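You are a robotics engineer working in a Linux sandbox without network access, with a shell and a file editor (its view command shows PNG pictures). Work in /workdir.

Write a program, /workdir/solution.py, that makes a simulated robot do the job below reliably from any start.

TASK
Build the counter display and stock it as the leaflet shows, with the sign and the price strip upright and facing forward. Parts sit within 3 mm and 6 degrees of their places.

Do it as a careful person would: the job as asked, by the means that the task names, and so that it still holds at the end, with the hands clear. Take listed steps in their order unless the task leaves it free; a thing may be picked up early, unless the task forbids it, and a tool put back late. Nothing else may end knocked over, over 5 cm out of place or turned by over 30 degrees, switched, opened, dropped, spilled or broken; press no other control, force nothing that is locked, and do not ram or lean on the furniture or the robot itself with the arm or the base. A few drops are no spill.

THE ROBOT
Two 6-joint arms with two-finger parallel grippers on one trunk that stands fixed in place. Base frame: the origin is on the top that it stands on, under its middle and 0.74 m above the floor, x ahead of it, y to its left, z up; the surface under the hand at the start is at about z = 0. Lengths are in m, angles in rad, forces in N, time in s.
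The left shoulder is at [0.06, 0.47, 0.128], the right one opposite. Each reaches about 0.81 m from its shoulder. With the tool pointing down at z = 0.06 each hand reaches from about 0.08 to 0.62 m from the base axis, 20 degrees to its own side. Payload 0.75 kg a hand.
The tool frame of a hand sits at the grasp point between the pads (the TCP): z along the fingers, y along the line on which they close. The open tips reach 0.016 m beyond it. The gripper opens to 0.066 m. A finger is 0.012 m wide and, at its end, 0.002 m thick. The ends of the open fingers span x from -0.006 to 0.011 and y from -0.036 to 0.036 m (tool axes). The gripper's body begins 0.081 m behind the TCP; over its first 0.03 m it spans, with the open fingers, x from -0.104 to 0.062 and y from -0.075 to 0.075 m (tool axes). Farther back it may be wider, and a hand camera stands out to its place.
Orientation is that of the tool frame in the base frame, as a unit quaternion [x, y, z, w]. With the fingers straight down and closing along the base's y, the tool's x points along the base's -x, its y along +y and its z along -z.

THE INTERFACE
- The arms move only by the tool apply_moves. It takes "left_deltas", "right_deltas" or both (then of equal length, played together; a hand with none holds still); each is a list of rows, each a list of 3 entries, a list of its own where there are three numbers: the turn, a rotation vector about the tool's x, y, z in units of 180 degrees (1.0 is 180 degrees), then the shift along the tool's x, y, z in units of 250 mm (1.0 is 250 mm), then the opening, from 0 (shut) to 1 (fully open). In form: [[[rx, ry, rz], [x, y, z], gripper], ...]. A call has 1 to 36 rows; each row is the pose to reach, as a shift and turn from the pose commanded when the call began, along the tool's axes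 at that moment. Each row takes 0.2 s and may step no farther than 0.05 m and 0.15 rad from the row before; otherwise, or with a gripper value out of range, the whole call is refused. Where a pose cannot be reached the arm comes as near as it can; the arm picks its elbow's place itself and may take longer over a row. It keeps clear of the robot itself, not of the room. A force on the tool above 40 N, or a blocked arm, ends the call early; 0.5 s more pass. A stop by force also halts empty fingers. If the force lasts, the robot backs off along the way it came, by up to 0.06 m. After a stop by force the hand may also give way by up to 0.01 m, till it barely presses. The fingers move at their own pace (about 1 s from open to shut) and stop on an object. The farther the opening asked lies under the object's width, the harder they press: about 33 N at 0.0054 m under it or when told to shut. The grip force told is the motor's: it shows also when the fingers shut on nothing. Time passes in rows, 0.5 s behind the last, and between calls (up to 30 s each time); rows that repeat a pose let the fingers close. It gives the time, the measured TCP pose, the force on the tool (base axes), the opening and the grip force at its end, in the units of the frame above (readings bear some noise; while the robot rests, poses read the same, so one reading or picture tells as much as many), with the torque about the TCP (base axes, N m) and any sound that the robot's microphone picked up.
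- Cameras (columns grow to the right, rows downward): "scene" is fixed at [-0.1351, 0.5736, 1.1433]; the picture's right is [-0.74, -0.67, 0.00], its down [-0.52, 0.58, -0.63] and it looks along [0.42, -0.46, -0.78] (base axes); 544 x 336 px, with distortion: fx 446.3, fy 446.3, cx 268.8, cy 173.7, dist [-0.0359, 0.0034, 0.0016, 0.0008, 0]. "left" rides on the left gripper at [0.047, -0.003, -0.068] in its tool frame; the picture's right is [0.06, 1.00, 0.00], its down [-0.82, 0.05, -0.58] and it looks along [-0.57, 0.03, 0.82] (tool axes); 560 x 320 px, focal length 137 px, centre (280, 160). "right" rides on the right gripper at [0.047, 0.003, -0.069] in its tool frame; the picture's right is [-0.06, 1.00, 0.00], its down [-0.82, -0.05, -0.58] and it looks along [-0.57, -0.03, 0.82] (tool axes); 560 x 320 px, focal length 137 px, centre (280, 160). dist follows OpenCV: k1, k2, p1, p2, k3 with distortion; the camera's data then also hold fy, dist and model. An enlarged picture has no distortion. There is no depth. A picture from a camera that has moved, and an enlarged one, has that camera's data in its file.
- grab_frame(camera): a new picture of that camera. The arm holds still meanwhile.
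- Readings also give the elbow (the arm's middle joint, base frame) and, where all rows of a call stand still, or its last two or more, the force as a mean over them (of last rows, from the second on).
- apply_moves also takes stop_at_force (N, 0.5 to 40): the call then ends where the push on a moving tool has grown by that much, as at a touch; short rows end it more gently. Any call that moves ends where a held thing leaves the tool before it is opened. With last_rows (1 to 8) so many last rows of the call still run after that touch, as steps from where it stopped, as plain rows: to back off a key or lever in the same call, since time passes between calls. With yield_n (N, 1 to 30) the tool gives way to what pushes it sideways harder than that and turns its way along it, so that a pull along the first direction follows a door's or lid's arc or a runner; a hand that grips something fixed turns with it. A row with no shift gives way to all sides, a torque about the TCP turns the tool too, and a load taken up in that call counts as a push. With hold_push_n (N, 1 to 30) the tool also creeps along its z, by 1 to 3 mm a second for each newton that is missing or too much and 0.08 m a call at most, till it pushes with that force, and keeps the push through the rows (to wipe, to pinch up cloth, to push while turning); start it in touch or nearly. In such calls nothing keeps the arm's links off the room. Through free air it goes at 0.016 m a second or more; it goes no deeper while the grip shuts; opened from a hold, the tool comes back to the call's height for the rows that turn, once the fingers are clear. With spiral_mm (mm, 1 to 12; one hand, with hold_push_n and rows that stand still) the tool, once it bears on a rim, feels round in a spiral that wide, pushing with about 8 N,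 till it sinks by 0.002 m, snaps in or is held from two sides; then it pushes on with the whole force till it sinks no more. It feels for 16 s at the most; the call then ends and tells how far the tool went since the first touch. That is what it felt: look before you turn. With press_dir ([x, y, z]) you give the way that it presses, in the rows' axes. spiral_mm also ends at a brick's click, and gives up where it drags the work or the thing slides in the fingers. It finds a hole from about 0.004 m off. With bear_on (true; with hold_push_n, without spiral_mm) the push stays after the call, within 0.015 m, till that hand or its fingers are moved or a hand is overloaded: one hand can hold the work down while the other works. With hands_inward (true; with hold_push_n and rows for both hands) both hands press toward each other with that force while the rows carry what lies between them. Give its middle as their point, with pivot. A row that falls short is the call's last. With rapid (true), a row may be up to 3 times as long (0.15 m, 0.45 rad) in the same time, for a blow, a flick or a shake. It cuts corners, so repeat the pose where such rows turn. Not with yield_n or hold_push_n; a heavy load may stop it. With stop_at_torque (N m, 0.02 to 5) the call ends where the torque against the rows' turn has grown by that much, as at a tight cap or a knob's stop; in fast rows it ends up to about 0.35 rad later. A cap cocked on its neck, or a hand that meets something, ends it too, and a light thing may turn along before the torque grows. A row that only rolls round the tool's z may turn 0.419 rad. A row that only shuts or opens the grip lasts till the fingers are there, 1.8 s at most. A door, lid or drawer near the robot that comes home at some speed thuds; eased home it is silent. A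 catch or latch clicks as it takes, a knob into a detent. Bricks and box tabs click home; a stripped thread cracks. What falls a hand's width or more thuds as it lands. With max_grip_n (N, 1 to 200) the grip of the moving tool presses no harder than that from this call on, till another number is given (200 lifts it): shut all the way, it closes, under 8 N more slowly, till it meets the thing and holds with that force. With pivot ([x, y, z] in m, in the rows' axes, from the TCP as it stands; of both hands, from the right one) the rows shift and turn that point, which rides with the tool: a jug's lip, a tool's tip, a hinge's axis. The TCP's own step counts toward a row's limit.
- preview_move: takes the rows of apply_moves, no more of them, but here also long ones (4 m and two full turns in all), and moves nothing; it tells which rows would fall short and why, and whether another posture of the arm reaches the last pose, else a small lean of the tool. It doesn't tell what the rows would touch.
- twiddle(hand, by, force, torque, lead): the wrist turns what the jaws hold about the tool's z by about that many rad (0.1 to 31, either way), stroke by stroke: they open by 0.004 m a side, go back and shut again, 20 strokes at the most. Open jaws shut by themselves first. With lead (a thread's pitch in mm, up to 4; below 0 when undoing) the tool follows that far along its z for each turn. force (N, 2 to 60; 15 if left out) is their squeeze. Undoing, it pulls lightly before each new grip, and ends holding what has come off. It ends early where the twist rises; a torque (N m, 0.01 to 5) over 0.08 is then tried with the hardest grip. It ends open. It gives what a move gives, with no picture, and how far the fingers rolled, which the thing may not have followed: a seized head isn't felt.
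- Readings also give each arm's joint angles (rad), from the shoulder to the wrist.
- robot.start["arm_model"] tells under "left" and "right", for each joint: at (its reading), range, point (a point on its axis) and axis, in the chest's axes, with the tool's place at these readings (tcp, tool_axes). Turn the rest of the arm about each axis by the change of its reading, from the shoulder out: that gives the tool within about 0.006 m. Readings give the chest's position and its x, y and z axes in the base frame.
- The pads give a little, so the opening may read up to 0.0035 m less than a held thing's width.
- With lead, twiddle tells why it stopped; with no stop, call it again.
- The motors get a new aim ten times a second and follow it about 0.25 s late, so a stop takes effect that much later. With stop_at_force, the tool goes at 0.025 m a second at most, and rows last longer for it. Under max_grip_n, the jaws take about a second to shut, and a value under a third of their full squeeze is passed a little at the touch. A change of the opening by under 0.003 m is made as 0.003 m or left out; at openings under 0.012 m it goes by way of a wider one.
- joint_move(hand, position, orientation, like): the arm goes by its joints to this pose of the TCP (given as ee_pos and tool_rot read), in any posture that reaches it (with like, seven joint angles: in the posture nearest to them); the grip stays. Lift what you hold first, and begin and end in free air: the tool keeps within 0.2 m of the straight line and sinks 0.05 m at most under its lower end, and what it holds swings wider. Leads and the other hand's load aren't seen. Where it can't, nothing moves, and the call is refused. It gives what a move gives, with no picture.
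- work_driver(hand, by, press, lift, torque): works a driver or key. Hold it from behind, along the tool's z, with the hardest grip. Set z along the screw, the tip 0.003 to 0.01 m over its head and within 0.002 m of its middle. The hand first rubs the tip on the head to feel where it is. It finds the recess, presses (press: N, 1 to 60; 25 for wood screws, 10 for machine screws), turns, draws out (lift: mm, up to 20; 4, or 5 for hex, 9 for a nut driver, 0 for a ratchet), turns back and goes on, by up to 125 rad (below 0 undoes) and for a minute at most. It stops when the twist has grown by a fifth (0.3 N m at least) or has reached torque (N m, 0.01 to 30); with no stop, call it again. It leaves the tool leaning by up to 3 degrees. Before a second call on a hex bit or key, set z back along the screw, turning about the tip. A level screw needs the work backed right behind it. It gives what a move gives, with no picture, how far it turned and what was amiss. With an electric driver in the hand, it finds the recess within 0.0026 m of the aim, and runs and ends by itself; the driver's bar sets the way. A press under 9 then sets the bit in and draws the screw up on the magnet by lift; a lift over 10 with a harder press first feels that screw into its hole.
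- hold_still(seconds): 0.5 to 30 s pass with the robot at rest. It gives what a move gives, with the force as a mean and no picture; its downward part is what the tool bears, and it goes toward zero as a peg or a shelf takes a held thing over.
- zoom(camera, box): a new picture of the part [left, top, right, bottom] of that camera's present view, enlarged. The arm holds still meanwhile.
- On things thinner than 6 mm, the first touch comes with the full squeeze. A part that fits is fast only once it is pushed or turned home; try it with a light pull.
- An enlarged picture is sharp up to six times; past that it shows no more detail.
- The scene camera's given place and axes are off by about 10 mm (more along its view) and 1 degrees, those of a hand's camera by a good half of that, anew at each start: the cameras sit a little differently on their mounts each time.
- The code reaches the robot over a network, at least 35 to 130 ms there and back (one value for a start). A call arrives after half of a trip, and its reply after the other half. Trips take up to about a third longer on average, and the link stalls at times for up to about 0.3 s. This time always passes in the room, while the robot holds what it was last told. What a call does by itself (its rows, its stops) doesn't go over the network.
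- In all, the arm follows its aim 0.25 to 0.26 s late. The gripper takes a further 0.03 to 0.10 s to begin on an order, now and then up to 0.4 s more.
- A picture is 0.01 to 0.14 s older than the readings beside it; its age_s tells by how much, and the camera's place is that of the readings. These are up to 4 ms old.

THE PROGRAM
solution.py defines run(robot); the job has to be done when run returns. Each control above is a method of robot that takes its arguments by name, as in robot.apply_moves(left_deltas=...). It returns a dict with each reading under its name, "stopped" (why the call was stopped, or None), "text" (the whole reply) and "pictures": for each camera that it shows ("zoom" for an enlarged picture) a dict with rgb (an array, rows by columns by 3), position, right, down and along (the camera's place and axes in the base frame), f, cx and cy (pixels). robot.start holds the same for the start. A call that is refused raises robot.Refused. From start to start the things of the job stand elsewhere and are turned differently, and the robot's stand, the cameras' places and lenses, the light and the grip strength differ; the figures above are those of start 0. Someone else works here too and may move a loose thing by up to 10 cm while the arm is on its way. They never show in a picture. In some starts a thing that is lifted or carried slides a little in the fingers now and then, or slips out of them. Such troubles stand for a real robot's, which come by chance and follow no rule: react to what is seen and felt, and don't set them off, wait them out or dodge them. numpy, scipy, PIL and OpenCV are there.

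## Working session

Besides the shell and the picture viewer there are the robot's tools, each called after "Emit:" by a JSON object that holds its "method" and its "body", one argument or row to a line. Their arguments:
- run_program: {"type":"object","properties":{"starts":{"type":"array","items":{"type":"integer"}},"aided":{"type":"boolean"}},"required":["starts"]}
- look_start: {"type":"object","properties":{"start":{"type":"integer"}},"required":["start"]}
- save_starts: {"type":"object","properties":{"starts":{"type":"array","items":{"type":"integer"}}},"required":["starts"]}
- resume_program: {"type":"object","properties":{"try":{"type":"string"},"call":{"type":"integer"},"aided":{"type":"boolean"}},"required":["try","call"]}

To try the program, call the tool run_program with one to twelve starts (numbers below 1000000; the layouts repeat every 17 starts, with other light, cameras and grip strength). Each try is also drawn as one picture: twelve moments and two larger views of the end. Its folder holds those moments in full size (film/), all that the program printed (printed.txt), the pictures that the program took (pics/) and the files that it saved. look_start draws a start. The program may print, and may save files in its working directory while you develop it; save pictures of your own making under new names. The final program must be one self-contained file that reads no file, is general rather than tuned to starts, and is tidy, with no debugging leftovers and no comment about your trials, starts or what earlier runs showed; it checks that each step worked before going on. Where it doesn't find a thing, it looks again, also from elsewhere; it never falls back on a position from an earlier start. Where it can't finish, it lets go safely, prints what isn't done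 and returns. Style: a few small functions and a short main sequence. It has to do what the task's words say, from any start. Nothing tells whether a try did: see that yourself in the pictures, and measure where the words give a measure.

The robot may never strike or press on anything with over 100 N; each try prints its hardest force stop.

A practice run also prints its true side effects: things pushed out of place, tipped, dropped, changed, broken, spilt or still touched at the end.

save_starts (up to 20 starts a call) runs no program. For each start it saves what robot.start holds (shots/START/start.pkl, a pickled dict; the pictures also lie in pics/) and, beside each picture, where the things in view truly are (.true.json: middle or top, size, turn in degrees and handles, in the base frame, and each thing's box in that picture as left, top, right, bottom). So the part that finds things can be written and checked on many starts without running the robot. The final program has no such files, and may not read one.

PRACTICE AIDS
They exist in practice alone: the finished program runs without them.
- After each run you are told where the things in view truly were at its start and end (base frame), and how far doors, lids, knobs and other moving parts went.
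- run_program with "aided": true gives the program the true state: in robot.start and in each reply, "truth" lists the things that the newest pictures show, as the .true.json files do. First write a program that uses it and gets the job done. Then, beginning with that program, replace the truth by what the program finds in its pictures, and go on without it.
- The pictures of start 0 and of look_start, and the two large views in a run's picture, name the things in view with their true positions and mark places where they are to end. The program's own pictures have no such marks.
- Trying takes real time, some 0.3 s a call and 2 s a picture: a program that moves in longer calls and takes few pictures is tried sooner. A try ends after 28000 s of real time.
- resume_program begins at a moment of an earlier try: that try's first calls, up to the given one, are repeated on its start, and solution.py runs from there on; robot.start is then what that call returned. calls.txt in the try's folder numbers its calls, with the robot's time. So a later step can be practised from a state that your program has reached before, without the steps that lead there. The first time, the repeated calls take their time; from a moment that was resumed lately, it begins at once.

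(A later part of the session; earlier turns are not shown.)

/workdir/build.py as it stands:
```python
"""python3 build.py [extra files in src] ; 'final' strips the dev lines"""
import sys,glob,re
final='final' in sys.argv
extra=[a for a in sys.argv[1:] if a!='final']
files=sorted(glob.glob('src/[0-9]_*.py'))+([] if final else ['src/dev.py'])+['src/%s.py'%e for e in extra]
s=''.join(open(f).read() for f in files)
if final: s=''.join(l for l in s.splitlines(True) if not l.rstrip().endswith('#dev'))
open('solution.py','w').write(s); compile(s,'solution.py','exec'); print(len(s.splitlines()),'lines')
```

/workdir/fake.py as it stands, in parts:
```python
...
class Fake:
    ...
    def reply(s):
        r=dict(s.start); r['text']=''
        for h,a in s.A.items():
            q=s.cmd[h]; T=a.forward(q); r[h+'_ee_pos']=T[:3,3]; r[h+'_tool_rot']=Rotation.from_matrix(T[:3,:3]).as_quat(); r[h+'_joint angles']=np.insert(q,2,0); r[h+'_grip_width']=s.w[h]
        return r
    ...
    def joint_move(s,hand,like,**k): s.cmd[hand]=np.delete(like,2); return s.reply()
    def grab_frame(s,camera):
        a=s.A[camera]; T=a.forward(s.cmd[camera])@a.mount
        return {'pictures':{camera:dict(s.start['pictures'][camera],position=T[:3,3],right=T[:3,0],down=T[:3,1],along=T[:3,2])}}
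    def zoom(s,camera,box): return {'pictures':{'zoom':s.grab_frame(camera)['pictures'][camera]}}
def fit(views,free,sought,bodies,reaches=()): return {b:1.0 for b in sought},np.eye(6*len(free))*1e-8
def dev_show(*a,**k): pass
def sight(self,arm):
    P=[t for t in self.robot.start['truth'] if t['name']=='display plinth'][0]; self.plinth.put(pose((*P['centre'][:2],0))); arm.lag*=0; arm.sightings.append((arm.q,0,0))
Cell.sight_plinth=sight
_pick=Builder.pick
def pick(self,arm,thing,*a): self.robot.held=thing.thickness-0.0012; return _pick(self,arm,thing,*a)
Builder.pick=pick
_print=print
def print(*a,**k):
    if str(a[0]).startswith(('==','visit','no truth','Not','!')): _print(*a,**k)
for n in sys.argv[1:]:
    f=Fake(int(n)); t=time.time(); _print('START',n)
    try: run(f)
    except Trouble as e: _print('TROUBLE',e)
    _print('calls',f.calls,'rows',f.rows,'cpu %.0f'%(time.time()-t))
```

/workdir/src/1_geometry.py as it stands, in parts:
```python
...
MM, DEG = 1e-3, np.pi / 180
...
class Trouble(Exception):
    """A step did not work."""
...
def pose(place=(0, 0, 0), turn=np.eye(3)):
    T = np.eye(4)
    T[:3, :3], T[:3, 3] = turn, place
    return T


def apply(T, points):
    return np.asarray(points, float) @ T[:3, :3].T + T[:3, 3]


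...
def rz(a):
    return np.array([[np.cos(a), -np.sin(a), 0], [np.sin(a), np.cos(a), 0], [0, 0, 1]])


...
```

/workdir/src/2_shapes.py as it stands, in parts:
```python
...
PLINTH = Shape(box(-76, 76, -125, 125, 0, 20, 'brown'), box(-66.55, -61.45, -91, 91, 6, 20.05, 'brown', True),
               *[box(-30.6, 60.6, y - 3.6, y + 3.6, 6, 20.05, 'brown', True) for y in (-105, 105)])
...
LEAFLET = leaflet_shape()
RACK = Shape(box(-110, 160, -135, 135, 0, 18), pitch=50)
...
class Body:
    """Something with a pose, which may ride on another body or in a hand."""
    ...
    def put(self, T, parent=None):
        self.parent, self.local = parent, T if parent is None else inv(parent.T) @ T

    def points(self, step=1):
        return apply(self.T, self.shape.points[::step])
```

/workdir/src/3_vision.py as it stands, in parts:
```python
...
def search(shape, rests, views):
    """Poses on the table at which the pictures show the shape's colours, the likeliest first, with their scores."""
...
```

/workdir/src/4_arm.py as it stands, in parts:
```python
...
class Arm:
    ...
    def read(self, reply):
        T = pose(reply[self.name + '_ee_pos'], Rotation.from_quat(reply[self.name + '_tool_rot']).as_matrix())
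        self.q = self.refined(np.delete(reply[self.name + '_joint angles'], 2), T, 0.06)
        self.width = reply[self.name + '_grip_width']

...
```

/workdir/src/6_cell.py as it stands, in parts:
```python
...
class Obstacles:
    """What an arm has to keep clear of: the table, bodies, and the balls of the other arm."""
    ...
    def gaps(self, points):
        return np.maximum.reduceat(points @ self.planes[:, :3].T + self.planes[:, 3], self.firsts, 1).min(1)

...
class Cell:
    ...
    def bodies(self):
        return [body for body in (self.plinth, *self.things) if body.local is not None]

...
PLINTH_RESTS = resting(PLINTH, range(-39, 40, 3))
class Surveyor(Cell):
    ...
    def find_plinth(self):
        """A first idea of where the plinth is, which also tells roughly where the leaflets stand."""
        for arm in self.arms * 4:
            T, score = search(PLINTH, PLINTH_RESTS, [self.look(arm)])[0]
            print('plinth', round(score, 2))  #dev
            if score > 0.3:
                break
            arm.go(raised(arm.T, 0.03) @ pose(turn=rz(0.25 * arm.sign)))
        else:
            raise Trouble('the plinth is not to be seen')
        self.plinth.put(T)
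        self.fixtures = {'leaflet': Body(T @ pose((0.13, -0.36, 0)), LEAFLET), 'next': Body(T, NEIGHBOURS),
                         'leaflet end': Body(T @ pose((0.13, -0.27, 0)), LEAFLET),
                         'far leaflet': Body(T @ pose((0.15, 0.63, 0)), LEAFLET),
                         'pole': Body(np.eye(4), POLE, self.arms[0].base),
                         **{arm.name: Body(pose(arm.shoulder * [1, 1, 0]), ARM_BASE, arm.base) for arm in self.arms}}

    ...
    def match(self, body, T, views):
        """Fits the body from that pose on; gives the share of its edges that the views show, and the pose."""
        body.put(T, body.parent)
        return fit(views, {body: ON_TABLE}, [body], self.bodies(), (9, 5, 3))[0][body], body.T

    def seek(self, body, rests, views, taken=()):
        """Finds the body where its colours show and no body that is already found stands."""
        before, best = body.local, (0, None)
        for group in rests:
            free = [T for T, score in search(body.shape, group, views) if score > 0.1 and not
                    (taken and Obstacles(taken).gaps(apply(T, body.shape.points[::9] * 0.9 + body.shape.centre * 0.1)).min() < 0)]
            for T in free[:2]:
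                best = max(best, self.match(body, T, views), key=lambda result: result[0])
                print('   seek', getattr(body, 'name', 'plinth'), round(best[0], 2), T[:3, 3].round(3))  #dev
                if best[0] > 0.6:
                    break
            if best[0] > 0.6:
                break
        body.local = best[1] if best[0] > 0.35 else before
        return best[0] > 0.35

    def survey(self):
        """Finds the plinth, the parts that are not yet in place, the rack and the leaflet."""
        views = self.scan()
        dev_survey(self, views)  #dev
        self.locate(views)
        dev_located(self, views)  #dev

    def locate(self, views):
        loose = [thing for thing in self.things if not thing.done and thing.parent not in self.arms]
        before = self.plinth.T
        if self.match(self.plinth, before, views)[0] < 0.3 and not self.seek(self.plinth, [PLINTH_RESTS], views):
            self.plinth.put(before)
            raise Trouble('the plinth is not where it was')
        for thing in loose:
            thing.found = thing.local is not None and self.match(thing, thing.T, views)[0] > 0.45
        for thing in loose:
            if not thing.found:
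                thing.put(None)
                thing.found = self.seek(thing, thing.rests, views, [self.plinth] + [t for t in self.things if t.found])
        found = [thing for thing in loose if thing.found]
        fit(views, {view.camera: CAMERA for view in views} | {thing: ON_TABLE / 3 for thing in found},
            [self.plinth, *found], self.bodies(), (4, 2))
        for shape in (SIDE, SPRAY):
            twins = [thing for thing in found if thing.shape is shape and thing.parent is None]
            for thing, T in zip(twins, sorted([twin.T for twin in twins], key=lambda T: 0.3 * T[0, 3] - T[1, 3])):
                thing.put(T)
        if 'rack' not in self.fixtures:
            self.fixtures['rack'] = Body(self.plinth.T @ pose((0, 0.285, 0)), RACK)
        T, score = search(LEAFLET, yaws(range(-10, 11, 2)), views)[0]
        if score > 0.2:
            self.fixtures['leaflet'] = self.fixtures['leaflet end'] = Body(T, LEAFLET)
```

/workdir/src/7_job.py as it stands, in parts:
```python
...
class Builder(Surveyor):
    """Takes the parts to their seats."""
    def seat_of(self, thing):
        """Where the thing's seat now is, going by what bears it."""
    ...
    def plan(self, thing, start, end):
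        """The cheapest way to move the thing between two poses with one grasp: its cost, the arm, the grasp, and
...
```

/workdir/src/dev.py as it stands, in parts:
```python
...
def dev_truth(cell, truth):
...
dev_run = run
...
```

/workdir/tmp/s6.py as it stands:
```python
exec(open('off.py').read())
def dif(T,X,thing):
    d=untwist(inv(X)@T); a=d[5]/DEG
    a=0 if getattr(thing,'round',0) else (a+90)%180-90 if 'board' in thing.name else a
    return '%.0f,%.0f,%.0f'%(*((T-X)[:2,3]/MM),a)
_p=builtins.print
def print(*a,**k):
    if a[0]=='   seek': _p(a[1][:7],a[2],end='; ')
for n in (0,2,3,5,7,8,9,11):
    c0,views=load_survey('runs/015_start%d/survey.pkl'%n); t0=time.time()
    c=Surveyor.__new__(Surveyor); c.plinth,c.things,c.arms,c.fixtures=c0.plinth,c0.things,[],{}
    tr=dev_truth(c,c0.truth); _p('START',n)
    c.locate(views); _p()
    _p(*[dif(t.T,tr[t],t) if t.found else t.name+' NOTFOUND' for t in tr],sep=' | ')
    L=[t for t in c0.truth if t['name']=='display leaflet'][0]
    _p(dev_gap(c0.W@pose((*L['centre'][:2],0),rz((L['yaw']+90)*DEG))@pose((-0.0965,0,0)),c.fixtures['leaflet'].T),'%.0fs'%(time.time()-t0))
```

```bash
cd /workdir && python3 - <<'EOF'
p='src/6_cell.py'; s=open(p).read()
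a=s.index("    def seek(self, body, rests, views, taken=()):")
b=s.index("    def survey(self):")
s=s[:a]+'''    def seek(self, body, rests, views, taken):
        """Puts the body where its colours and edges show best and none of the taken bodies stands."""
        core, best = (body.shape.points[::9] * 0.9 + body.shape.centre * 0.1), (0, None)
        for group in rests:
            free = [(T, score) for T, score in search(body.shape, group, views)
                    if score > 0.14 and not (taken and Obstacles(taken).gaps(apply(T, core)).min() < 0)]
            for T, score in free[:2]:
                share, T = self.match(body, T, views)
                best = max(best, (share * score, T), key=lambda result: result[0])
                print('   seek', getattr(body, 'name', 'plinth'), round(score, 2), round(share, 2), T[:3, 3].round(3))  #dev
            if best[0] > 0.2:
                break
        body.put(best[1])
        return best[0] > 0

'''+s[b:]
a=s.index("        before = self.plinth.T\n        if self.match(self.plinth")
b=s.index("        found = [thing for thing in loose if thing.found]")
s=s[:a]+'''        before = self.plinth.T
        if self.match(self.plinth, before, views)[0] < 0.3 and not self.seek(self.plinth, [PLINTH_RESTS], views, []):
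            self.plinth.put(before)
            raise Trouble('the plinth is not where it was')
        for thing in loose:
            thing.found = thing.parent is self.plinth and self.match(thing, thing.T, views)[0] > 0.4
            if not thing.found:
                thing.put(None)
        for thing in loose:
            if not thing.found:
                thing.found = self.seek(thing, thing.rests, views, self.bodies())
'''+s[b:]
open(p,'w').write(s)
EOF
python3 build.py; sed -i "s/if a\[0\]=='   seek': _p(a\[1\]\[:7\],a\[2\],end='; ')/pass/; s/c.locate(views); _p()/c.locate(views)/" tmp/s6.py; python3 - < tmp/s6.py
```

```text
1262 lines
START 0
0,1,-0 | 1,1,0 | -0,-0,0 | 1,-1,0 | -2,1,1 | 1,2,-0 | -421,-122,0 | 421,120,0 | 1,0,0 | 2,-3,0 | -1,-0,0 | 1,-0,0 | 0,-0,0
[7.1 6.2 0.0 | 0.0 0.0 -2.0] 11s
START 2
0,1,-0 | 1,1,-0 | -1,-0,-0 | -1,0,-1 | -0,0,-0 | 1,1,-0 | -2,1,0 | 1,0,0 | 2,-0,0 | 1,-0,0 | -3,-0,0 | -1,-2,0 | -2,0,0 | -0,-1,0
[-1.5 -3.1 0.0 | 0.0 0.0 -2.0] 15s
START 3
-0,-0,0 | 0,-0,-0 | -1,-1,-0 | 0,-1,0 | -1,-0,0 | 4,2,-1 | 0,0,0 | 0,-1,0 | 0,-1,0 | 1,-2,0 | 0,-0,0 | -0,-0,0 | 0,-1,0 | 1,-2,0
[-2.2 -2.2 0.0 | 0.0 0.0 -1.0] 12s
START 5
0,1,-0 | 1,1,-0 | 0,-1,0 | 0,-1,0 | 1,1,-0 | 1,1,-0 | -0,0,0 | 1,-1,0 | 2,-0,0 | 1,-2,0 | 0,-1,0 | 1,-1,0 | 0,-1,0 | 0,-1,0
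[-1.4 -3.0 0.0 | 0.0 0.0 -1.0] 15s
START 7
-0,0,0 | -0,0,0 | 1,-1,0 | 1,-1,0 | -1,-0,0 | -0,0,0 | -0,-2,0 | 1,-0,0 | 1,-2,0 | -0,0,0 | 0,-0,0 | 1,0,0 | 1,-1,0 | 1,-1,0
[1.8 -1.1 0.0 | 0.0 0.0 -2.0] 11s
START 8
1,1,0 | 1,1,0 | 0,-0,0 | 1,-0,-0 | 1,1,-0 | 1,1,-0 | 2,1,0 | 2,1,0 | 1,-1,0 | 1,-3,0 | 0,-2,0 | 1,0,0 | 1,-2,0 | 0,0,0
[0.9 -1.4 0.0 | 0.0 0.0 -2.0] 11s
START 9
1,0,-0 | 1,0,0 | -1,0,0 | -1,-0,0 | -1,0,0 | 3,1,-1 | -1,0,0 | 1,-1,0 | 0,-1,0 | 1,-2,0 | -1,-1,0 | -0,-0,0 | -0,-0,0 | 0,-1,0
[5.4 1.0 0.0 | 0.0 0.0 -5.0] 15s
START 11
2,2,0 | 2,2,0 | 1,1,0 | 2,1,0 | 2,1,0 | 2,3,-0 | 3,2,0 | 3,2,0 | 2,-0,0 | 3,-0,0 | 2,1,0 | 1,1,0 | 3,0,0 | 1,0,0
[-1.4 -2.0 0.0 | 0.0 0.0 -1.0] 19s
```

```bash
cd /workdir && python3 - <<'EOF'
s=open('fake.py').read()
a=s.index("def fit(views,free")
s=s[:a].replace("    def grab_frame(s,camera):\n","    def hold_still(s,seconds): return s.reply()\n    def grab_frame(s,camera):\n        if camera=='scene': return {}\n")+'''def fit(views,free,sought,bodies,reaches=()): return {b:1.0 for b in sought},np.eye(6*len(free))*1e-8
def dev_show(*a,**k): pass
CUR={}
def search(shape,rests,views):
    job=CUR['job']; tr=job.robot.start['truth']
    if shape is PLINTH:
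        P=[t for t in tr if t['name']=='display plinth'][0]; return [(pose((*P['centre'][:2],0)),1.0)]
    if shape is LEAFLET: return [(None,0)]
    return [(T,1.0) for t,T in dev_truth(job,tr).items() if t.shape is shape]
_init=Builder.__init__
def init(self,robot):
    _init(self,robot); CUR['job']=self
    for a in self.arms: a.trail=lambda q: np.zeros((2,6))
Builder.__init__=init
_pick=Builder.pick
def pick(self,arm,thing,grasp): self.robot.held=grasp.width-0.0012; return _pick(self,arm,thing,grasp)
Builder.pick=pick
def print(*a,**k):
    if str(a[0]).startswith(('==','visit','Trouble','Not','!')): builtins.print(*a,**k)
for n in sys.argv[1:]:
    f=Fake(int(n)); t=time.time(); builtins.print('START',n)
    dev_run(f)
    builtins.print('calls',f.calls,'rows',f.rows,'cpu %.0f'%(time.time()-t))
'''
open('fake.py','w').write(s)
EOF
timeout 550 python3 - 13 < fake.py
```

```text
START 13
== right side left 2.58 direct inf tilt -20 [ 8.  0. 60.] [0.331 0.085 0.006]
== right side right 1.51 direct 1.51 tilt -30 [-20.   0.  28.] None
== left side left 0.0 direct 0.0 tilt 0 [ 8.  0. 60.] None
== white board right 0.32 direct 0.32 tilt 0 [ 0.  0. 10.] None
== green board right 0.4 direct 0.4 tilt -5 [ 0.  0. 10.] None
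== price strip left 1.51 direct 1.51 tilt 0 [ 0.  0. 34.] None
== sign left 0.28 direct 0.28 tilt -40 [ 0.  0. 76.] None
== spray left 0.16 direct 0.16 tilt -30 [ 0.  0. 28.] None
== spray left 0.53 direct 0.53 tilt -40 [ 0.  0. 28.] None
== spray right 0.29 direct 0.29 tilt -30 [ 0.  0. 28.] None
== spray right 0.18 direct 0.18 tilt -30 [ 0.  0. 28.] None
== red jar right 0.16 direct 0.16 tilt -20 [ 0.  0. 25.] None
== orange jar left 0.96 direct 0.96 tilt -30 [ 0.  0. 25.] None
== teal jar right 0.21 direct 0.21 tilt -20 [ 0.  0. 25.] None
Trouble: neither arm can take the purple jar to its place
Trouble: neither arm can take the purple jar to its place
Trouble: neither arm can take the purple jar to its place
Trouble: neither arm can take the purple jar to its place
Trouble: neither arm can take the purple jar to its place
Not done: the purple jar is not in its place.
calls 370 rows 4746 cpu 248
```

```bash
cd /workdir && cat > tmp/f1.py <<'EOF'
import sys
src=open('fake.py').read(); exec(src[:src.index("for n in sys.argv")])
for n in map(int,sys.argv[1:]):
    f=Fake(n); job=Builder(f); job.find_plinth(); job.unseen=False
    tr=dev_truth(job,f.start['truth'])
    job.fixtures['rack']=Body(job.plinth.T @ pose((0, 0.285, 0)), RACK)
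    L=[t for t in f.start['truth'] if t['name']=='display leaflet'][0]
    job.fixtures['leaflet']=job.fixtures['leaflet end']=Body(pose((*L['centre'][:2],0),rz((L['yaw']+90)*DEG))@pose((-0.0965,0,0)),LEAFLET)
    for t,T in tr.items(): t.put(T); t.found=True
    out=[]
    for t in job.things:
        if t in tr:
            t0=time.time(); d=job.plan(t,t.T,job.seat_of(t))
            out.append('%s %s%.1f'%(t.name[:3],d[1].name[0] if len(d)>1 else '',d[0]))
        t.put(job.seat_of(t),job.plinth); t.done=True
    builtins.print(n,' | '.join(out))
EOF
timeout 570 python3 - 13 0 1 2 3 4 5 6 7 8 9 10 11 12 14 15 16 < tmp/f1.py
```

```text
13 rig inf | lef l0.0 | whi r0.3 | gre r0.4 | pri l1.5 | sig l0.3 | spr l0.2 | spr l0.5 | spr r0.2 | spr r0.2 | red r0.2 | ora l1.0 | tea r0.2 | pur r0.2
0 rig r1.4 | lef l0.1 | whi r0.3 | gre r0.3 | pri l1.6 | sig l0.7 | spr l1.4 | spr r0.2 | spr r2.6 | spr r0.2 | ora r0.2 | tea r0.2 | pur r0.2Traceback (most recent call last):
  File "<stdin>", line 7, in <module>
IndexError: list index out of range
```

Emit:
{"method": "run_program", "body": {
  "starts": [0,2,3,9,11,13],
  "aided": true
}}

```text
start 0: the program ran to its end; ended at 1776 s after 1050 calls; force stops 0; side effects: none; picture: runs/016_start0/film.png
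truly, at the start (base frame, m): stepped side middle [0.351, 0.211, 0.076], turned 0.0 degrees; stepped side middle [0.421, 0.211, 0.076], turned 0.0 degrees; blue header sign middle [0.491, 0.215, 0.047], turned -90.0 degrees; yellow price strip middle [0.291, 0.215, 0.022], turned -90.0 degrees; white step board middle [0.275, -0.361, 0.007], turned -90.0 degrees; green step board middle [0.356, -0.357, 0.007], turned -86.0 degrees; sealed spray middle [0.597, -0.049, 0.039], turned 31.0 degrees; orange balm jar middle [0.089, -0.102, 0.017], turned 78.0 degrees; sealed spray middle [0.508, -0.115, 0.039], turned -76.0 degrees; teal balm jar middle [0.452, -0.467, 0.017], turned -98.0 degrees; sealed spray middle [0.461, -0.55, 0.039], turned -166.0 degrees; purple balm jar middle [0.468, -0.284, 0.017], turned -47.0 degrees; sealed spray middle [0.184, -0.191, 0.039], turned -44.0 degrees; display plinth middle [0.366, -0.07, 0.01], turned -90.0 degrees; display leaflet middle [0.647, -0.365, 0.133], turned -89.0 degrees
truly, at the end (base frame, m): stepped side middle [0.383, -0.174, 0.078], turned -89.0 degrees; stepped side middle [0.379, 0.036, 0.078], turned -89.0 degrees; blue header sign middle [0.431, -0.069, 0.153], turned -89.0 degrees; yellow price strip middle [0.306, -0.07, 0.024], turned -89.0 degrees; white step board middle [0.346, -0.069, 0.049], turned 91.0 degrees; green step board middle [0.396, -0.068, 0.089], turned 91.0 degrees; red balm jar middle [0.345, 0.005, 0.064], turned -80.0 degrees; sealed spray middle [0.396, -0.044, 0.126], turned 100.0 degrees; orange balm jar middle [0.347, -0.044, 0.064], turned -32.0 degrees; sealed spray middle [0.397, -0.093, 0.126], turned -153.0 degrees; teal balm jar middle [0.347, -0.094, 0.064],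 turned 54.0 degrees; sealed spray middle [0.398, -0.142, 0.126], turned -41.0 degrees; purple balm jar middle [0.348, -0.143, 0.064], turned -64.0 degrees; sealed spray middle [0.396, 0.006, 0.126], turned 89.0 degrees; green crossbar middle [0.386, 0.58, 0.008], turned -86.0 degrees; spindle middle [0.486, 0.55, 0.048], turned 90.0 degrees
Trouble: neither arm can take the price strip to its place
Trouble: neither arm can take the price strip to its place
Trouble: neither arm can take the price strip to its place
Trouble: neither arm can take the price strip to its place
Trouble: neither arm can take the price strip to its place
Not done: the price strip is not in its place.

start 2: the program ran to its end; ended at 1085 s after 513 calls; force stops 1, the hardest at 46 N; side effects: none; picture: runs/016_start2/film.png
truly, at the start (base frame, m): stepped side middle [0.301, 0.311, 0.076], turned 0.0 degrees; stepped side middle [0.371, 0.311, 0.076], turned 0.0 degrees; blue header sign middle [0.441, 0.315, 0.047], turned -90.0 degrees; yellow price strip middle [0.241, 0.315, 0.022], turned -90.0 degrees; white step board middle [0.254, -0.292, 0.007], turned -98.0 degrees; green step board middle [0.362, -0.247, 0.007], turned -93.0 degrees; red balm jar middle [0.053, -0.268, 0.017], turned 117.0 degrees; sealed spray middle [0.558, -0.013, 0.039], turned 83.0 degrees; orange balm jar middle [0.36, -0.47, 0.017], turned 11.0 degrees; sealed spray middle [0.429, -0.397, 0.039], turned 155.0 degrees; teal balm jar middle [0.086, -0.163, 0.017], turned 97.0 degrees; sealed spray middle [0.151, -0.045, 0.039], turned -164.0 degrees; purple balm jar middle [0.451, -0.216, 0.017], turned 5.0 degrees; sealed spray middle [0.481, 0.037, 0.039], turned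 -147.0 degrees; display plinth middle [0.316, 0.03, 0.01], turned -90.0 degrees; display leaflet middle [0.594, -0.275, 0.133], turned -89.0 degrees
truly, at the end (base frame, m): stepped side middle [0.428, 0.111, 0.078], turned 0.0 degrees; stepped side middle [0.189, 0.37, 0.026], turned 0.0 degrees; blue header sign middle [0.441, 0.315, 0.047], turned -90.0 degrees; yellow price strip middle [0.242, 0.315, 0.022], turned -90.0 degrees; white step board middle [0.254, -0.292, 0.007], turned -98.0 degrees; green step board middle [0.362, -0.247, 0.007], turned -93.0 degrees; red balm jar middle [0.053, -0.268, 0.017], turned 117.0 degrees; sealed spray middle [0.57, -0.026, 0.039], turned 146.0 degrees; orange balm jar middle [0.36, -0.47, 0.017], turned 11.0 degrees; sealed spray middle [0.429, -0.397, 0.039], turned 155.0 degrees; teal balm jar middle [0.086, -0.163, 0.017], turned 97.0 degrees; sealed spray middle [0.151, -0.045, 0.039], turned -164.0 degrees; purple balm jar middle [0.451, -0.216, 0.017], turned 5.0 degrees; sealed spray middle [0.502, -0.015, 0.015], turned 159.0 degrees; blue coupling middle [0.311, -0.662, 0.008], turned 90.0 degrees; spindle middle [0.436, 0.65, 0.048], turned 90.0 degrees
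Trouble: the left side or the plinth is not where it should be
Trouble: the left side or the plinth is not where it should be
Trouble: the left side or the plinth is not where it should be
Trouble: the left side or the plinth is not where it should be
Trouble: the left side or the plinth is not where it should be
Trouble: the left arm was stopped: stopped in row 3 (left hand): the force on the tool passed its limit at 46 N (the readings are from after the stop); the commanded pose is now the measured one
Trouble: the price strip is not where it was
Trouble: the price strip is not where it was
Trouble: neither arm can take the price strip to its place
Trouble: neither arm can take the price strip to its place
Trouble: the left side or the plinth is not where it should be
Not done: the left side is not in its place.
Not done: the white board is not in its place.
Not done: the green board is not in its place.
Not done: the price strip is not in its place.
Not done: the sign is not in its place.
Not done: the spray is not in its place.
Not done: the spray is not in its place.
Not done: the spray is not in its place.
Not done: the spray is not in its place.
Not done: the red jar is not in its place.
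Not done: the orange jar is not in its place.
Not done: the teal jar is not in its place.
Not done: the purple jar is not in its place.

start 3: the program ran to its end; ended at 2617 s after 1268 calls; force stops 2, the hardest at 41 N; side effects: none; picture: runs/016_start3/film.png
truly, at the start (base frame, m): stepped side middle [0.251, 0.361, 0.076], turned 0.0 degrees; stepped side middle [0.321, 0.361, 0.076], turned 0.0 degrees; blue header sign middle [0.391, 0.365, 0.047], turned -90.0 degrees; yellow price strip middle [0.191, 0.365, 0.022], turned -90.0 degrees; white step board middle [0.04, -0.195, 0.007], turned 101.0 degrees; green step board middle [0.256, -0.2, 0.007], turned -88.0 degrees; red balm jar middle [0.389, -0.008, 0.017], turned 35.0 degrees; sealed spray middle [0.396, 0.182, 0.039], turned -56.0 degrees; orange balm jar middle [0.409, 0.061, 0.017], turned 157.0 degrees; sealed spray middle [0.149, -0.137, 0.039], turned 172.0 degrees; teal balm jar middle [0.376, -0.287, 0.017], turned -30.0 degrees; sealed spray middle [0.381, -0.391, 0.039], turned -71.0 degrees; purple balm jar middle [0.249, -0.374, 0.017], turned -151.0 degrees; sealed spray middle [0.171, -0.214, 0.039], turned -34.0 degrees; display plinth middle [0.266, 0.08, 0.01], turned -90.0 degrees; display leaflet middle [0.533, -0.223, 0.133], turned -90.0 degrees
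truly, at the end (base frame, m): stepped side middle [0.354, -0.009, 0.021], turned 0.0 degrees; stepped side middle [0.407, 0.182, 0.078], turned -92.0 degrees; blue header sign middle [0.439, 0.1, 0.035], turned -131.0 degrees; yellow price strip middle [0.202, 0.08, 0.024], turned -90.0 degrees; white step board middle [0.04, -0.195, 0.007], turned 101.0 degrees; green step board middle [0.421, 0.073, 0.066], turned -99.0 degrees; red balm jar middle [0.394, 0.004, 0.017], turned 44.0 degrees; sealed spray middle [0.46, 0.159, 0.015], turned -74.0 degrees; sealed spray middle [0.264, 0.033, 0.035], turned 86.0 degrees; teal balm jar middle [0.376, -0.287, 0.017], turned -30.0 degrees; sealed spray middle [0.381, -0.391, 0.039], turned -71.0 degrees; purple balm jar middle [0.249, -0.374, 0.017], turned -151.0 degrees; sealed spray middle [0.295, 0.105, 0.059], turned -148.0 degrees; blue coupling middle [0.261, -0.612, 0.008], turned 90.0 degrees; spindle middle [0.386, 0.7, 0.048], turned 90.0 degrees; black plug middle [0.371, -0.615, 0.007], turned 90.0 degrees
Trouble: neither arm can take the white board to its place
Trouble: neither arm can take the white board to its place
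Trouble: neither arm can take the white board to its place
Trouble: neither arm can take the white board to its place
Trouble: neither arm can take the white board to its place
Trouble: the fingers did not close on the sign
Trouble: the sign has not been found
Trouble: the sign is not where it was
Trouble: the sign is not where it was
Trouble: the sign has not been found
Trouble: the spray is not where it was
Trouble: the spray is not where it was
Trouble: the spray is not where it was
Trouble: the spray is not where it was
Trouble: the fingers did not close on the spray
Trouble: the spray did not stay where it was put
Trouble: the fingers did not close on the spray
Trouble: the left arm was stopped: stopped in row 3 (left hand): the force on the tool passed its limit at 40 N (the readings are from after the stop); the commanded pose is now the measured one
Trouble: the left arm was stopped: stopped in row 3 (left hand): the force on the tool passed its limit at 41 N (the readings are from after the stop); the commanded pose is now the measured one
Trouble: the spray did not stay where it was put
Not done: the white board is not in its place.
Not done: the sign is not in its place.
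Not done: the spray is not in its place.
Not done: the spray is not in its place.
Not done: the spray is not in its place.
Not done: the spray is not in its place.
Not done: the red jar is not in its place.
Not done: the orange jar is not in its place.
Not done: the teal jar is not in its place.
Not done: the purple jar is not in its place.

start 9: the program ran to its end; ended at 1829 s after 988 calls; force stops 0; side effects: none; picture: runs/016_start9/film.png
truly, at the start (base frame, m): stepped side middle [0.351, 0.261, 0.076], turned 0.0 degrees; stepped side middle [0.421, 0.261, 0.076], turned 0.0 degrees; blue header sign middle [0.491, 0.265, 0.047], turned -90.0 degrees; yellow price strip middle [0.291, 0.265, 0.022], turned -90.0 degrees; white step board middle [0.161, -0.248, 0.007], turned -81.0 degrees; green step board middle [0.349, -0.309, 0.007], turned -88.0 degrees; red balm jar middle [0.431, -0.349, 0.017], turned 49.0 degrees; sealed spray middle [0.235, 0.108, 0.039], turned 70.0 degrees; orange balm jar middle [0.483, -0.084, 0.017], turned -64.0 degrees; sealed spray middle [0.253, -0.195, 0.039], turned -111.0 degrees; teal balm jar middle [0.428, -0.265, 0.017], turned -175.0 degrees; sealed spray middle [0.583, -0.048, 0.039], turned 110.0 degrees; purple balm jar middle [0.495, 0.043, 0.017], turned 90.0 degrees; sealed spray middle [0.495, -0.266, 0.039], turned 52.0 degrees; display plinth middle [0.366, -0.02, 0.01], turned -90.0 degrees; display leaflet middle [0.637, -0.32, 0.133], turned -90.0 degrees
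truly, at the end (base frame, m): stepped side middle [0.379, -0.126, 0.078], turned -89.0 degrees; stepped side middle [0.377, 0.084, 0.078], turned -90.0 degrees; blue header sign middle [0.428, -0.023, 0.153], turned -90.0 degrees; yellow price strip middle [0.303, -0.021, 0.024], turned -90.0 degrees; white step board middle [0.343, -0.022, 0.049], turned 90.0 degrees; green step board middle [0.393, -0.021, 0.089], turned -89.0 degrees; red balm jar middle [0.343, 0.053, 0.064], turned -165.0 degrees; sealed spray middle [0.392, 0.053, 0.126], turned -159.0 degrees; orange balm jar middle [0.343, 0.004, 0.064], turned -166.0 degrees; sealed spray middle [0.394, -0.047, 0.126], turned -5.0 degrees; teal balm jar middle [0.344, -0.047, 0.064], turned 127.0 degrees; sealed spray middle [0.393, 0.004, 0.126], turned -159.0 degrees; purple balm jar middle [0.343, -0.098, 0.064], turned -177.0 degrees; sealed spray middle [0.394, -0.097, 0.126], turned 98.0 degrees; green crossbar middle [0.386, 0.63, 0.008], turned -86.0 degrees; spindle middle [0.486, 0.6, 0.048], turned 90.0 degrees
Trouble: neither arm can take the price strip to its place
Trouble: neither arm can take the price strip to its place
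Trouble: neither arm can take the price strip to its place
Trouble: neither arm can take the price strip to its place
Trouble: neither arm can take the price strip to its place
Trouble: the spray is not where it was
Trouble: neither arm can take the orange jar to its place
Not done: the price strip is not in its place.

start 11: the program ran to its end; ended at 1806 s after 940 calls; force stops 0; side effects: none; picture: runs/016_start11/film.png
truly, at the start (base frame, m): stepped side middle [0.301, 0.361, 0.076], turned 0.0 degrees; stepped side middle [0.371, 0.361, 0.076], turned 0.0 degrees; blue header sign middle [0.441, 0.365, 0.047], turned -90.0 degrees; yellow price strip middle [0.241, 0.365, 0.022], turned -90.0 degrees; white step board middle [0.138, -0.185, 0.007], turned -127.0 degrees; green step board middle [0.306, -0.2, 0.007], turned -88.0 degrees; red balm jar middle [0.405, -0.127, 0.017], turned 107.0 degrees; sealed spray middle [0.376, -0.206, 0.039], turned -143.0 degrees; orange balm jar middle [0.101, 0.066, 0.017], turned 148.0 degrees; sealed spray middle [0.509, 0.174, 0.039], turned 100.0 degrees; teal balm jar middle [0.377, -0.28, 0.017], turned 174.0 degrees; sealed spray middle [0.473, 0.105, 0.039], turned -152.0 degrees; purple balm jar middle [0.215, -0.348, 0.017], turned -74.0 degrees; sealed spray middle [0.43, -0.245, 0.039], turned 89.0 degrees; display plinth middle [0.316, 0.08, 0.01], turned -90.0 degrees; display leaflet middle [0.559, -0.206, 0.133], turned -90.0 degrees
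truly, at the end (base frame, m): stepped side middle [0.328, -0.025, 0.078], turned -90.0 degrees; stepped side middle [0.328, 0.185, 0.078], turned -90.0 degrees; blue header sign middle [0.378, 0.079, 0.153], turned -90.0 degrees; yellow price strip middle [0.252, 0.079, 0.024], turned -90.0 degrees; white step board middle [0.293, 0.081, 0.049], turned 90.0 degrees; green step board middle [0.343, 0.081, 0.089], turned 90.0 degrees; red balm jar middle [0.294, 0.156, 0.064], turned 137.0 degrees; sealed spray middle [0.343, 0.056, 0.126], turned 17.0 degrees; orange balm jar middle [0.293, 0.106, 0.064], turned -62.0 degrees; sealed spray middle [0.343, 0.156, 0.126], turned -177.0 degrees; teal balm jar middle [0.294, 0.056, 0.064], turned -27.0 degrees; sealed spray middle [0.344, 0.106, 0.126], turned -20.0 degrees; purple balm jar middle [0.294, 0.006, 0.064], turned 142.0 degrees; sealed spray middle [0.43, -0.245, 0.039], turned 89.0 degrees; blue coupling middle [0.311, -0.612, 0.008], turned 90.0 degrees; spindle middle [0.436, 0.7, 0.048], turned 90.0 degrees
Trouble: the spray is not where it was
Trouble: the spray is not where it was
Trouble: the spray is not where it was
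Trouble: the spray is not where it was
Trouble: the spray is not where it was
Trouble: the spray is not where it was
Not done: the spray is not in its place.

start 13: the program ran to its end; ended at 1548 s after 873 calls; force stops 0; side effects: none; picture: runs/016_start13/film.png
truly, at the start (base frame, m): stepped side middle [0.301, 0.261, 0.076], turned 0.0 degrees; stepped side middle [0.371, 0.261, 0.076], turned 0.0 degrees; blue header sign middle [0.441, 0.265, 0.047], turned -90.0 degrees; yellow price strip middle [0.241, 0.265, 0.022], turned -90.0 degrees; white step board middle [0.224, -0.284, 0.007], turned -93.0 degrees; green step board middle [0.307, -0.345, 0.007], turned -91.0 degrees; red balm jar middle [0.08, -0.274, 0.017], turned -157.0 degrees; sealed spray middle [0.574, 0.037, 0.039], turned 55.0 degrees; orange balm jar middle [0.448, 0.027, 0.017], turned 4.0 degrees; sealed spray middle [0.443, -0.234, 0.039], turned -64.0 degrees; teal balm jar middle [0.435, -0.488, 0.017], turned 34.0 degrees; sealed spray middle [0.462, 0.099, 0.039], turned -90.0 degrees; purple balm jar middle [0.456, -0.173, 0.017], turned -83.0 degrees; sealed spray middle [0.4, -0.414, 0.039], turned -135.0 degrees; display plinth middle [0.316, -0.02, 0.01], turned -90.0 degrees; display leaflet middle [0.594, -0.339, 0.133], turned -89.0 degrees
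truly, at the end (base frame, m): stepped side middle [0.328, -0.123, 0.078], turned -90.0 degrees; stepped side middle [0.327, 0.087, 0.078], turned -90.0 degrees; blue header sign middle [0.378, -0.017, 0.153], turned -90.0 degrees; yellow price strip middle [0.252, -0.018, 0.024], turned -90.0 degrees; white step board middle [0.293, -0.017, 0.049], turned -90.0 degrees; green step board middle [0.342, -0.018, 0.089], turned 91.0 degrees; red balm jar middle [0.293, 0.059, 0.064], turned 51.0 degrees; sealed spray middle [0.342, 0.007, 0.126], turned 148.0 degrees; orange balm jar middle [0.291, 0.008, 0.064], turned 156.0 degrees; sealed spray middle [0.342, -0.042, 0.126], turned -131.0 degrees; teal balm jar middle [0.293, -0.041, 0.064], turned 167.0 degrees; sealed spray middle [0.34, 0.057, 0.126], turned 1.0 degrees; purple balm jar middle [0.293, -0.091, 0.064], turned -124.0 degrees; sealed spray middle [0.343, -0.092, 0.126], turned -1.0 degrees; spindle middle [0.436, 0.6, 0.048], turned 90.0 degrees; green crossbar middle [0.336, 0.63, 0.008], turned -86.0 degrees
Trouble: the spray is not where it was
Trouble: the spray is not where it was
Trouble: the spray is not where it was
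Trouble: the spray is not where it was
```

```bash
cd /workdir/runs; grep -v '#0\|#1\|seek\|  at \|truth\|  off\|^ *[0-9]* cal' 016_start2/log.txt | cut -c1-170 | head -90
```

```text
   0 plinth 0.47
 219   leaflet [ 0.18  -0.309]
 219 == right side left 1.0 direct 1.0 tilt -30 [ 8.  0. 60.] None
 243 pick look 0.89 [-1.2 -0.5 -0.0 | 0.1 -0.0 0.0]
 246 pick look 0.93 [-0.0 -0.1 0.1 | -0.0 0.0 -0.0]
 252 grip 0.0049 [-2.4 1.4 -2.6 | -0.1 -0.7 -0.2]
 256   held 0 [-1.2 0.2 0.4 | 0.5 0.5 -0.1] right side 0.93 
 266   held 0 [-0.1 -0.2 0.0 | -0.2 0.2 -0.1] right side 0.92 
 290   held 0 [2.1 -0.5 1.3 | -0.4 -0.7 0.2] right side 0.90  plinth 0.79 [-0.4 0.1 0.0 | -0.0 -0.0 0.2]
 290 heights 29.2 30.7 [1.6 -2.5 30.0 | -1.0 -0.9 0.3]
 295 peck [-2.7 -0.1 1.3 | 0.1 0.5 -0.2] [1.3 0.2 -3.0 | -0.0 -0.2 0.1]
 302   held 0 [-5.6 0.8 6.3 | -0.9 1.6 0.2] right side 0.25  plinth 0.80 [-0.3 1.1 0.0 | -0.0 -0.0 0.2]
 302   held 7 [-3.5 0.3 3.0 | -1.0 0.3 0.4] right side 0.25 
 302   held -7 [-11.0 0.0 0.4 | -0.3 9.4 1.2] right side 0.74 
 302 heights 0.5 13.4 [-5.5 -1.2 6.9 | -0.7 8.3 1.2]
 308 peck [-0.9 1.7 0.4 | 0.1 0.4 -0.1] [-0.9 0.2 -1.8 | -0.2 -0.1 0.2]
 312 peck [-1.8 0.8 -1.3 | 0.0 0.2 0.2] [-0.5 0.2 -1.6 | -0.1 -0.1 0.1]
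 317 peck [-2.2 0.3 0.5 | 0.1 0.4 -0.1] [-1.2 -0.6 -2.2 | -0.0 0.3 0.0]
 324   held 0 [-1.1 0.9 -0.6 | 0.8 1.5 -0.5] right side 0.79  plinth 0.75 [-0.0 0.8 0.0 | -0.0 -0.0 0.0]
 324 heights -0.7 1.9 [-1.4 -0.6 0.6 | 0.6 1.6 -0.4]
 331 left 0.89 [-0.0 -0.3 0.6 | -0.2 -0.0 -0.5]
 331 == left side left 0.0 direct 0.0 tilt 0 [ 8.  0. 60.] None
 367 pick look 0.85 [-0.3 -0.0 0.4 | 0.0 0.0 0.1]
 370 pick look 0.79 [-0.0 0.1 0.1 | 0.1 0.0 -0.0]
 375 grip 0.0049 [-0.4 -0.9 -0.9 | 0.1 -0.2 -0.1]
 378   held 0 [-0.2 0.5 1.1 | 0.3 -0.4 -0.4] left side 0.87 
 388   held 0 [-0.8 -0.2 -2.4 | -0.2 0.7 0.3] left side 0.64 
 408   held 0 [0.5 0.8 -0.2 | 0.5 -0.4 -0.1] left side 0.85  plinth 0.08 [-0.3 -2.2 -0.0 | 0.0 0.0 -0.9] right side 0.04 
 408 Trouble: the left side or the plinth is not where it should be
 508   leaflet [ 0.146 -0.428]
 532   held 0 [0.1 -0.9 0.6 | -0.5 -0.3 -0.1] left side 0.85 
 550   held 0 [-0.6 0.3 -1.2 | -0.0 0.6 0.1] left side 0.85  plinth 0.15 [-0.2 -1.3 -0.0 | 0.0 -0.0 -0.3] right side 0.05 
 550 Trouble: the left side or the plinth is not where it should be
 658   leaflet [ 0.225 -0.422]
 669   held 0 [-0.2 -0.4 -3.0 | -0.1 0.3 -0.2] left side 0.89 
 680   held 0 [0.0 -0.0 -1.4 | -0.2 0.3 0.1] left side 0.88  plinth 0.04 [-1.6 0.9 -0.0 | -0.0 -0.0 0.4] right side 0.13 
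 680 Trouble: the left side or the plinth is not where it should be
 803   leaflet [ 0.228 -0.422]
 821   held 0 [1.9 0.6 -2.4 | 0.7 -1.5 0.3] left side 0.83 
 839   held 0 [-1.0 0.4 0.2 | 0.2 1.7 0.5] left side 0.80  plinth 0.12 [-2.0 -0.2 -0.0 | 0.0 0.0 -0.3] right side 0.10 
 839 Trouble: the left side or the plinth is not where it should be
 942   leaflet [ 0.216 -0.427]
 958   held 0 [-1.3 -0.1 -0.1 | -0.0 0.2 -0.6] left side 0.86 
 979   held 0 [0.9 0.1 -1.8 | -0.2 -0.5 -0.0] left side 0.90  plinth 0.14 [-0.6 -0.1 0.0 | -0.0 -0.0 -0.2] right side 0.17 
 979 Trouble: the left side or the plinth is not where it should be
1095   leaflet [ 0.221 -0.427]
1095 == price strip left 0.0 direct 0.0 tilt 0 [ 0.  0. 34.] None
1116 pick look 0.49 [-2.1 -0.0 0.0 | 0.0 -0.0 1.5]
1119 pick look 0.64 [0.1 0.1 -0.0 | -0.0 -0.1 -0.4]
1121 ! [] [ 0.588 -0.363  2.484  0.01   0.901 -0.969] [ 0.584 -0.277  2.535  0.002  0.86  -0.976]
1121 Trouble: the left arm was stopped: stopped in row 3 (left hand): the force on the tool passed its limit at 46 N (the readings are from after the stop); the commanded
1217   leaflet [ 0.223 -0.424]
1217 == price strip left 0.0 direct 0.0 tilt 0 [ 0.  0. 34.] None
1230 pick look 0.5 [0.0 0.0 0.0 | 0.0 0.0 0.0]
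1233 pick look 0.17 [-0.0 -0.0 -0.0 | -0.0 -0.0 0.2]
1233 Trouble: the price strip is not where it was
1328   leaflet [ 0.213 -0.432]
1328 == price strip left 0.0 direct 0.0 tilt 0 [ 0.  0. 34.] None
1344 pick look 0.5 [0.0 0.0 0.0 | -0.0 -0.0 0.0]
1348 pick look 0.25 [0.8 -0.0 -0.0 | -0.0 0.0 0.9]
1348 Trouble: the price strip is not where it was
1477   leaflet [ 0.209 -0.426]
1477 Trouble: neither arm can take the price strip to its place
1549   leaflet [ 0.217 -0.429]
1549 Trouble: neither arm can take the price strip to its place
1606   leaflet [ 0.219 -0.426]
1613   held 0 [8.5 0.5 -0.8 | 0.5 -6.9 0.7] left side 0.12 
1613   held 7 [-8.0 -0.1 0.5 | 0.2 6.3 0.0] left side 0.07 
1613   held -7 [14.7 0.6 -0.2 | 0.5 -11.8 0.5] left side 0.13 
1614   held 15 [-20.4 -0.3 2.0 | 0.6 16.2 -0.3] left side 0.07 
1614   held -15 [21.2 0.6 0.9 | 0.4 -17.0 0.3] left side 0.12 
1614   held 25 [-25.4 -1.2 12.5 | 0.3 25.2 0.1] left side 0.07 
1614   held -25 [30.0 0.7 3.5 | 0.3 -24.3 0.1] left side 0.11 
1614 Trouble: the left side or the plinth is not where it should be
1617 Not done: the left side is not in its place.
1617 Not done: the white board is not in its place.
1617 Not done: the green board is not in its place.
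1617 Not done: the price strip is not in its place.
1617 Not done: the sign is not in its place.
1617 Not done: the spray is not in its place.
1617 Not done: the spray is not in its place.
1617 Not done: the spray is not in its place.
1617 Not done: the spray is not in its place.
1617 Not done: the red jar is not in its place.
1617 Not done: the orange jar is not in its place.
1617 Not done: the teal jar is not in its place.
1617 Not done: the purple jar is not in its place.
```

View /workdir/runs/016_start2/film.png

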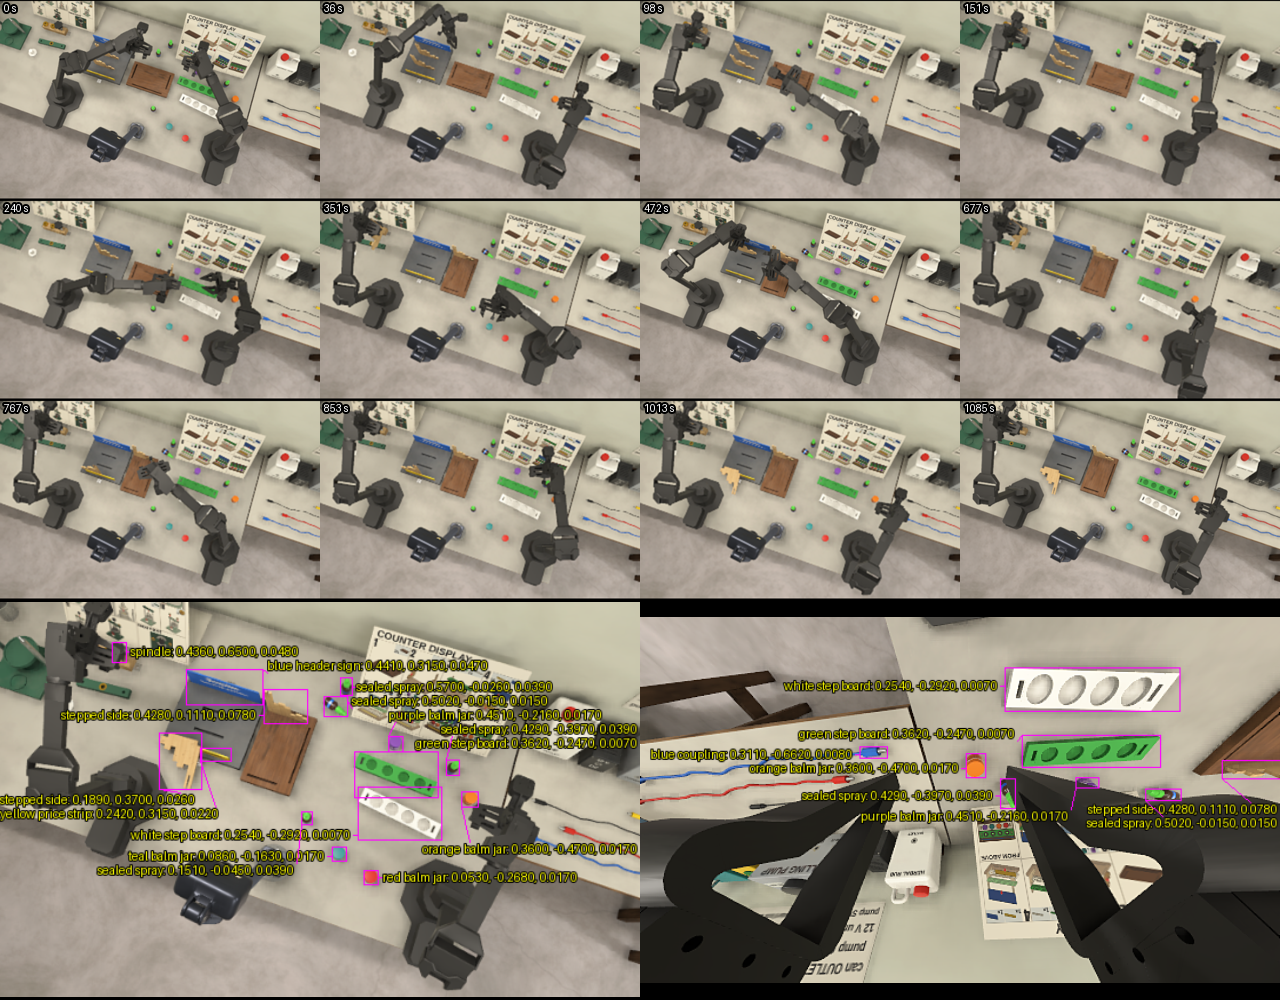

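```bash
cd /workdir/runs/016_start2 && ls | head -30; ls pics | wc -l; grep -n '#0' log.txt | head -20; awk 'NR>=128 && NR<=165' calls.txt | cut -c1-200
```

```text
000survey.pkl
001pick.pkl
002pick.pkl
003fit.pkl
004fit.pkl
005fit.pkl
006fit.pkl
007fit.pkl
008fit.pkl
009pick.pkl
010pick.pkl
011fit.pkl
012fit.pkl
013fit.pkl
014survey.pkl
015fit.pkl
016fit.pkl
017survey.pkl
018fit.pkl
019fit.pkl
020survey.pkl
021fit.pkl
022fit.pkl
023survey.pkl
024fit.pkl
025fit.pkl
026survey.pkl
027pick.pkl
028pick.pkl
029survey.pkl
314
39: 204       #000survey
83: 243       #001pick
85: 246       #002pick
88: 256       #003fit
90: 266       #004fit
92: 290       #005fit
98: 302       #006fit
104: 324       #007fit
107: 331       #008fit
110: 367       #009pick
112: 370       #010pick
115: 378       #011fit
117: 388       #012fit
119: 408       #013fit
137: 499       #014survey
184: 532       #015fit
186: 550       #016fit
204: 650       #017survey
247: 669       #018fit
249: 680       #019fit
128 251.4 s apply_moves
129 252.4 s apply_moves
130 253.8 s apply_moves
131 255.3 s apply_moves
132 255.4 s zoom
133 255.5 s zoom
134 255.6 s zoom
135 255.7 s zoom
136 257.5 s apply_moves
137 258.9 s apply_moves
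138 258.9 s zoom
139 259.0 s zoom
140 259.1 s zoom
141 259.2 s zoom
142 267.6 s apply_moves
143 269.4 s apply_moves
144 270.2 s joint_move
145 278.0 s apply_moves
146 282.6 s apply_moves
147 283.4 s joint_move
148 284.7 s apply_moves
149 284.8 s zoom
150 286.3 s apply_moves
151 286.3 s zoom
152 287.6 s apply_moves
153 288.5 s apply_moves
154 289.7 s apply_moves
155 291.3 s apply_moves
156 291.4 s zoom
157 295.8 s apply_moves
158 296.6 s joint_move
159 296.7 s zoom
160 297.9 s apply_moves
161 306.1 s apply_moves
162 306.8 s joint_move
163 306.9 s zoom
164 307.0 s zoom
165 307.1 s zoom
```

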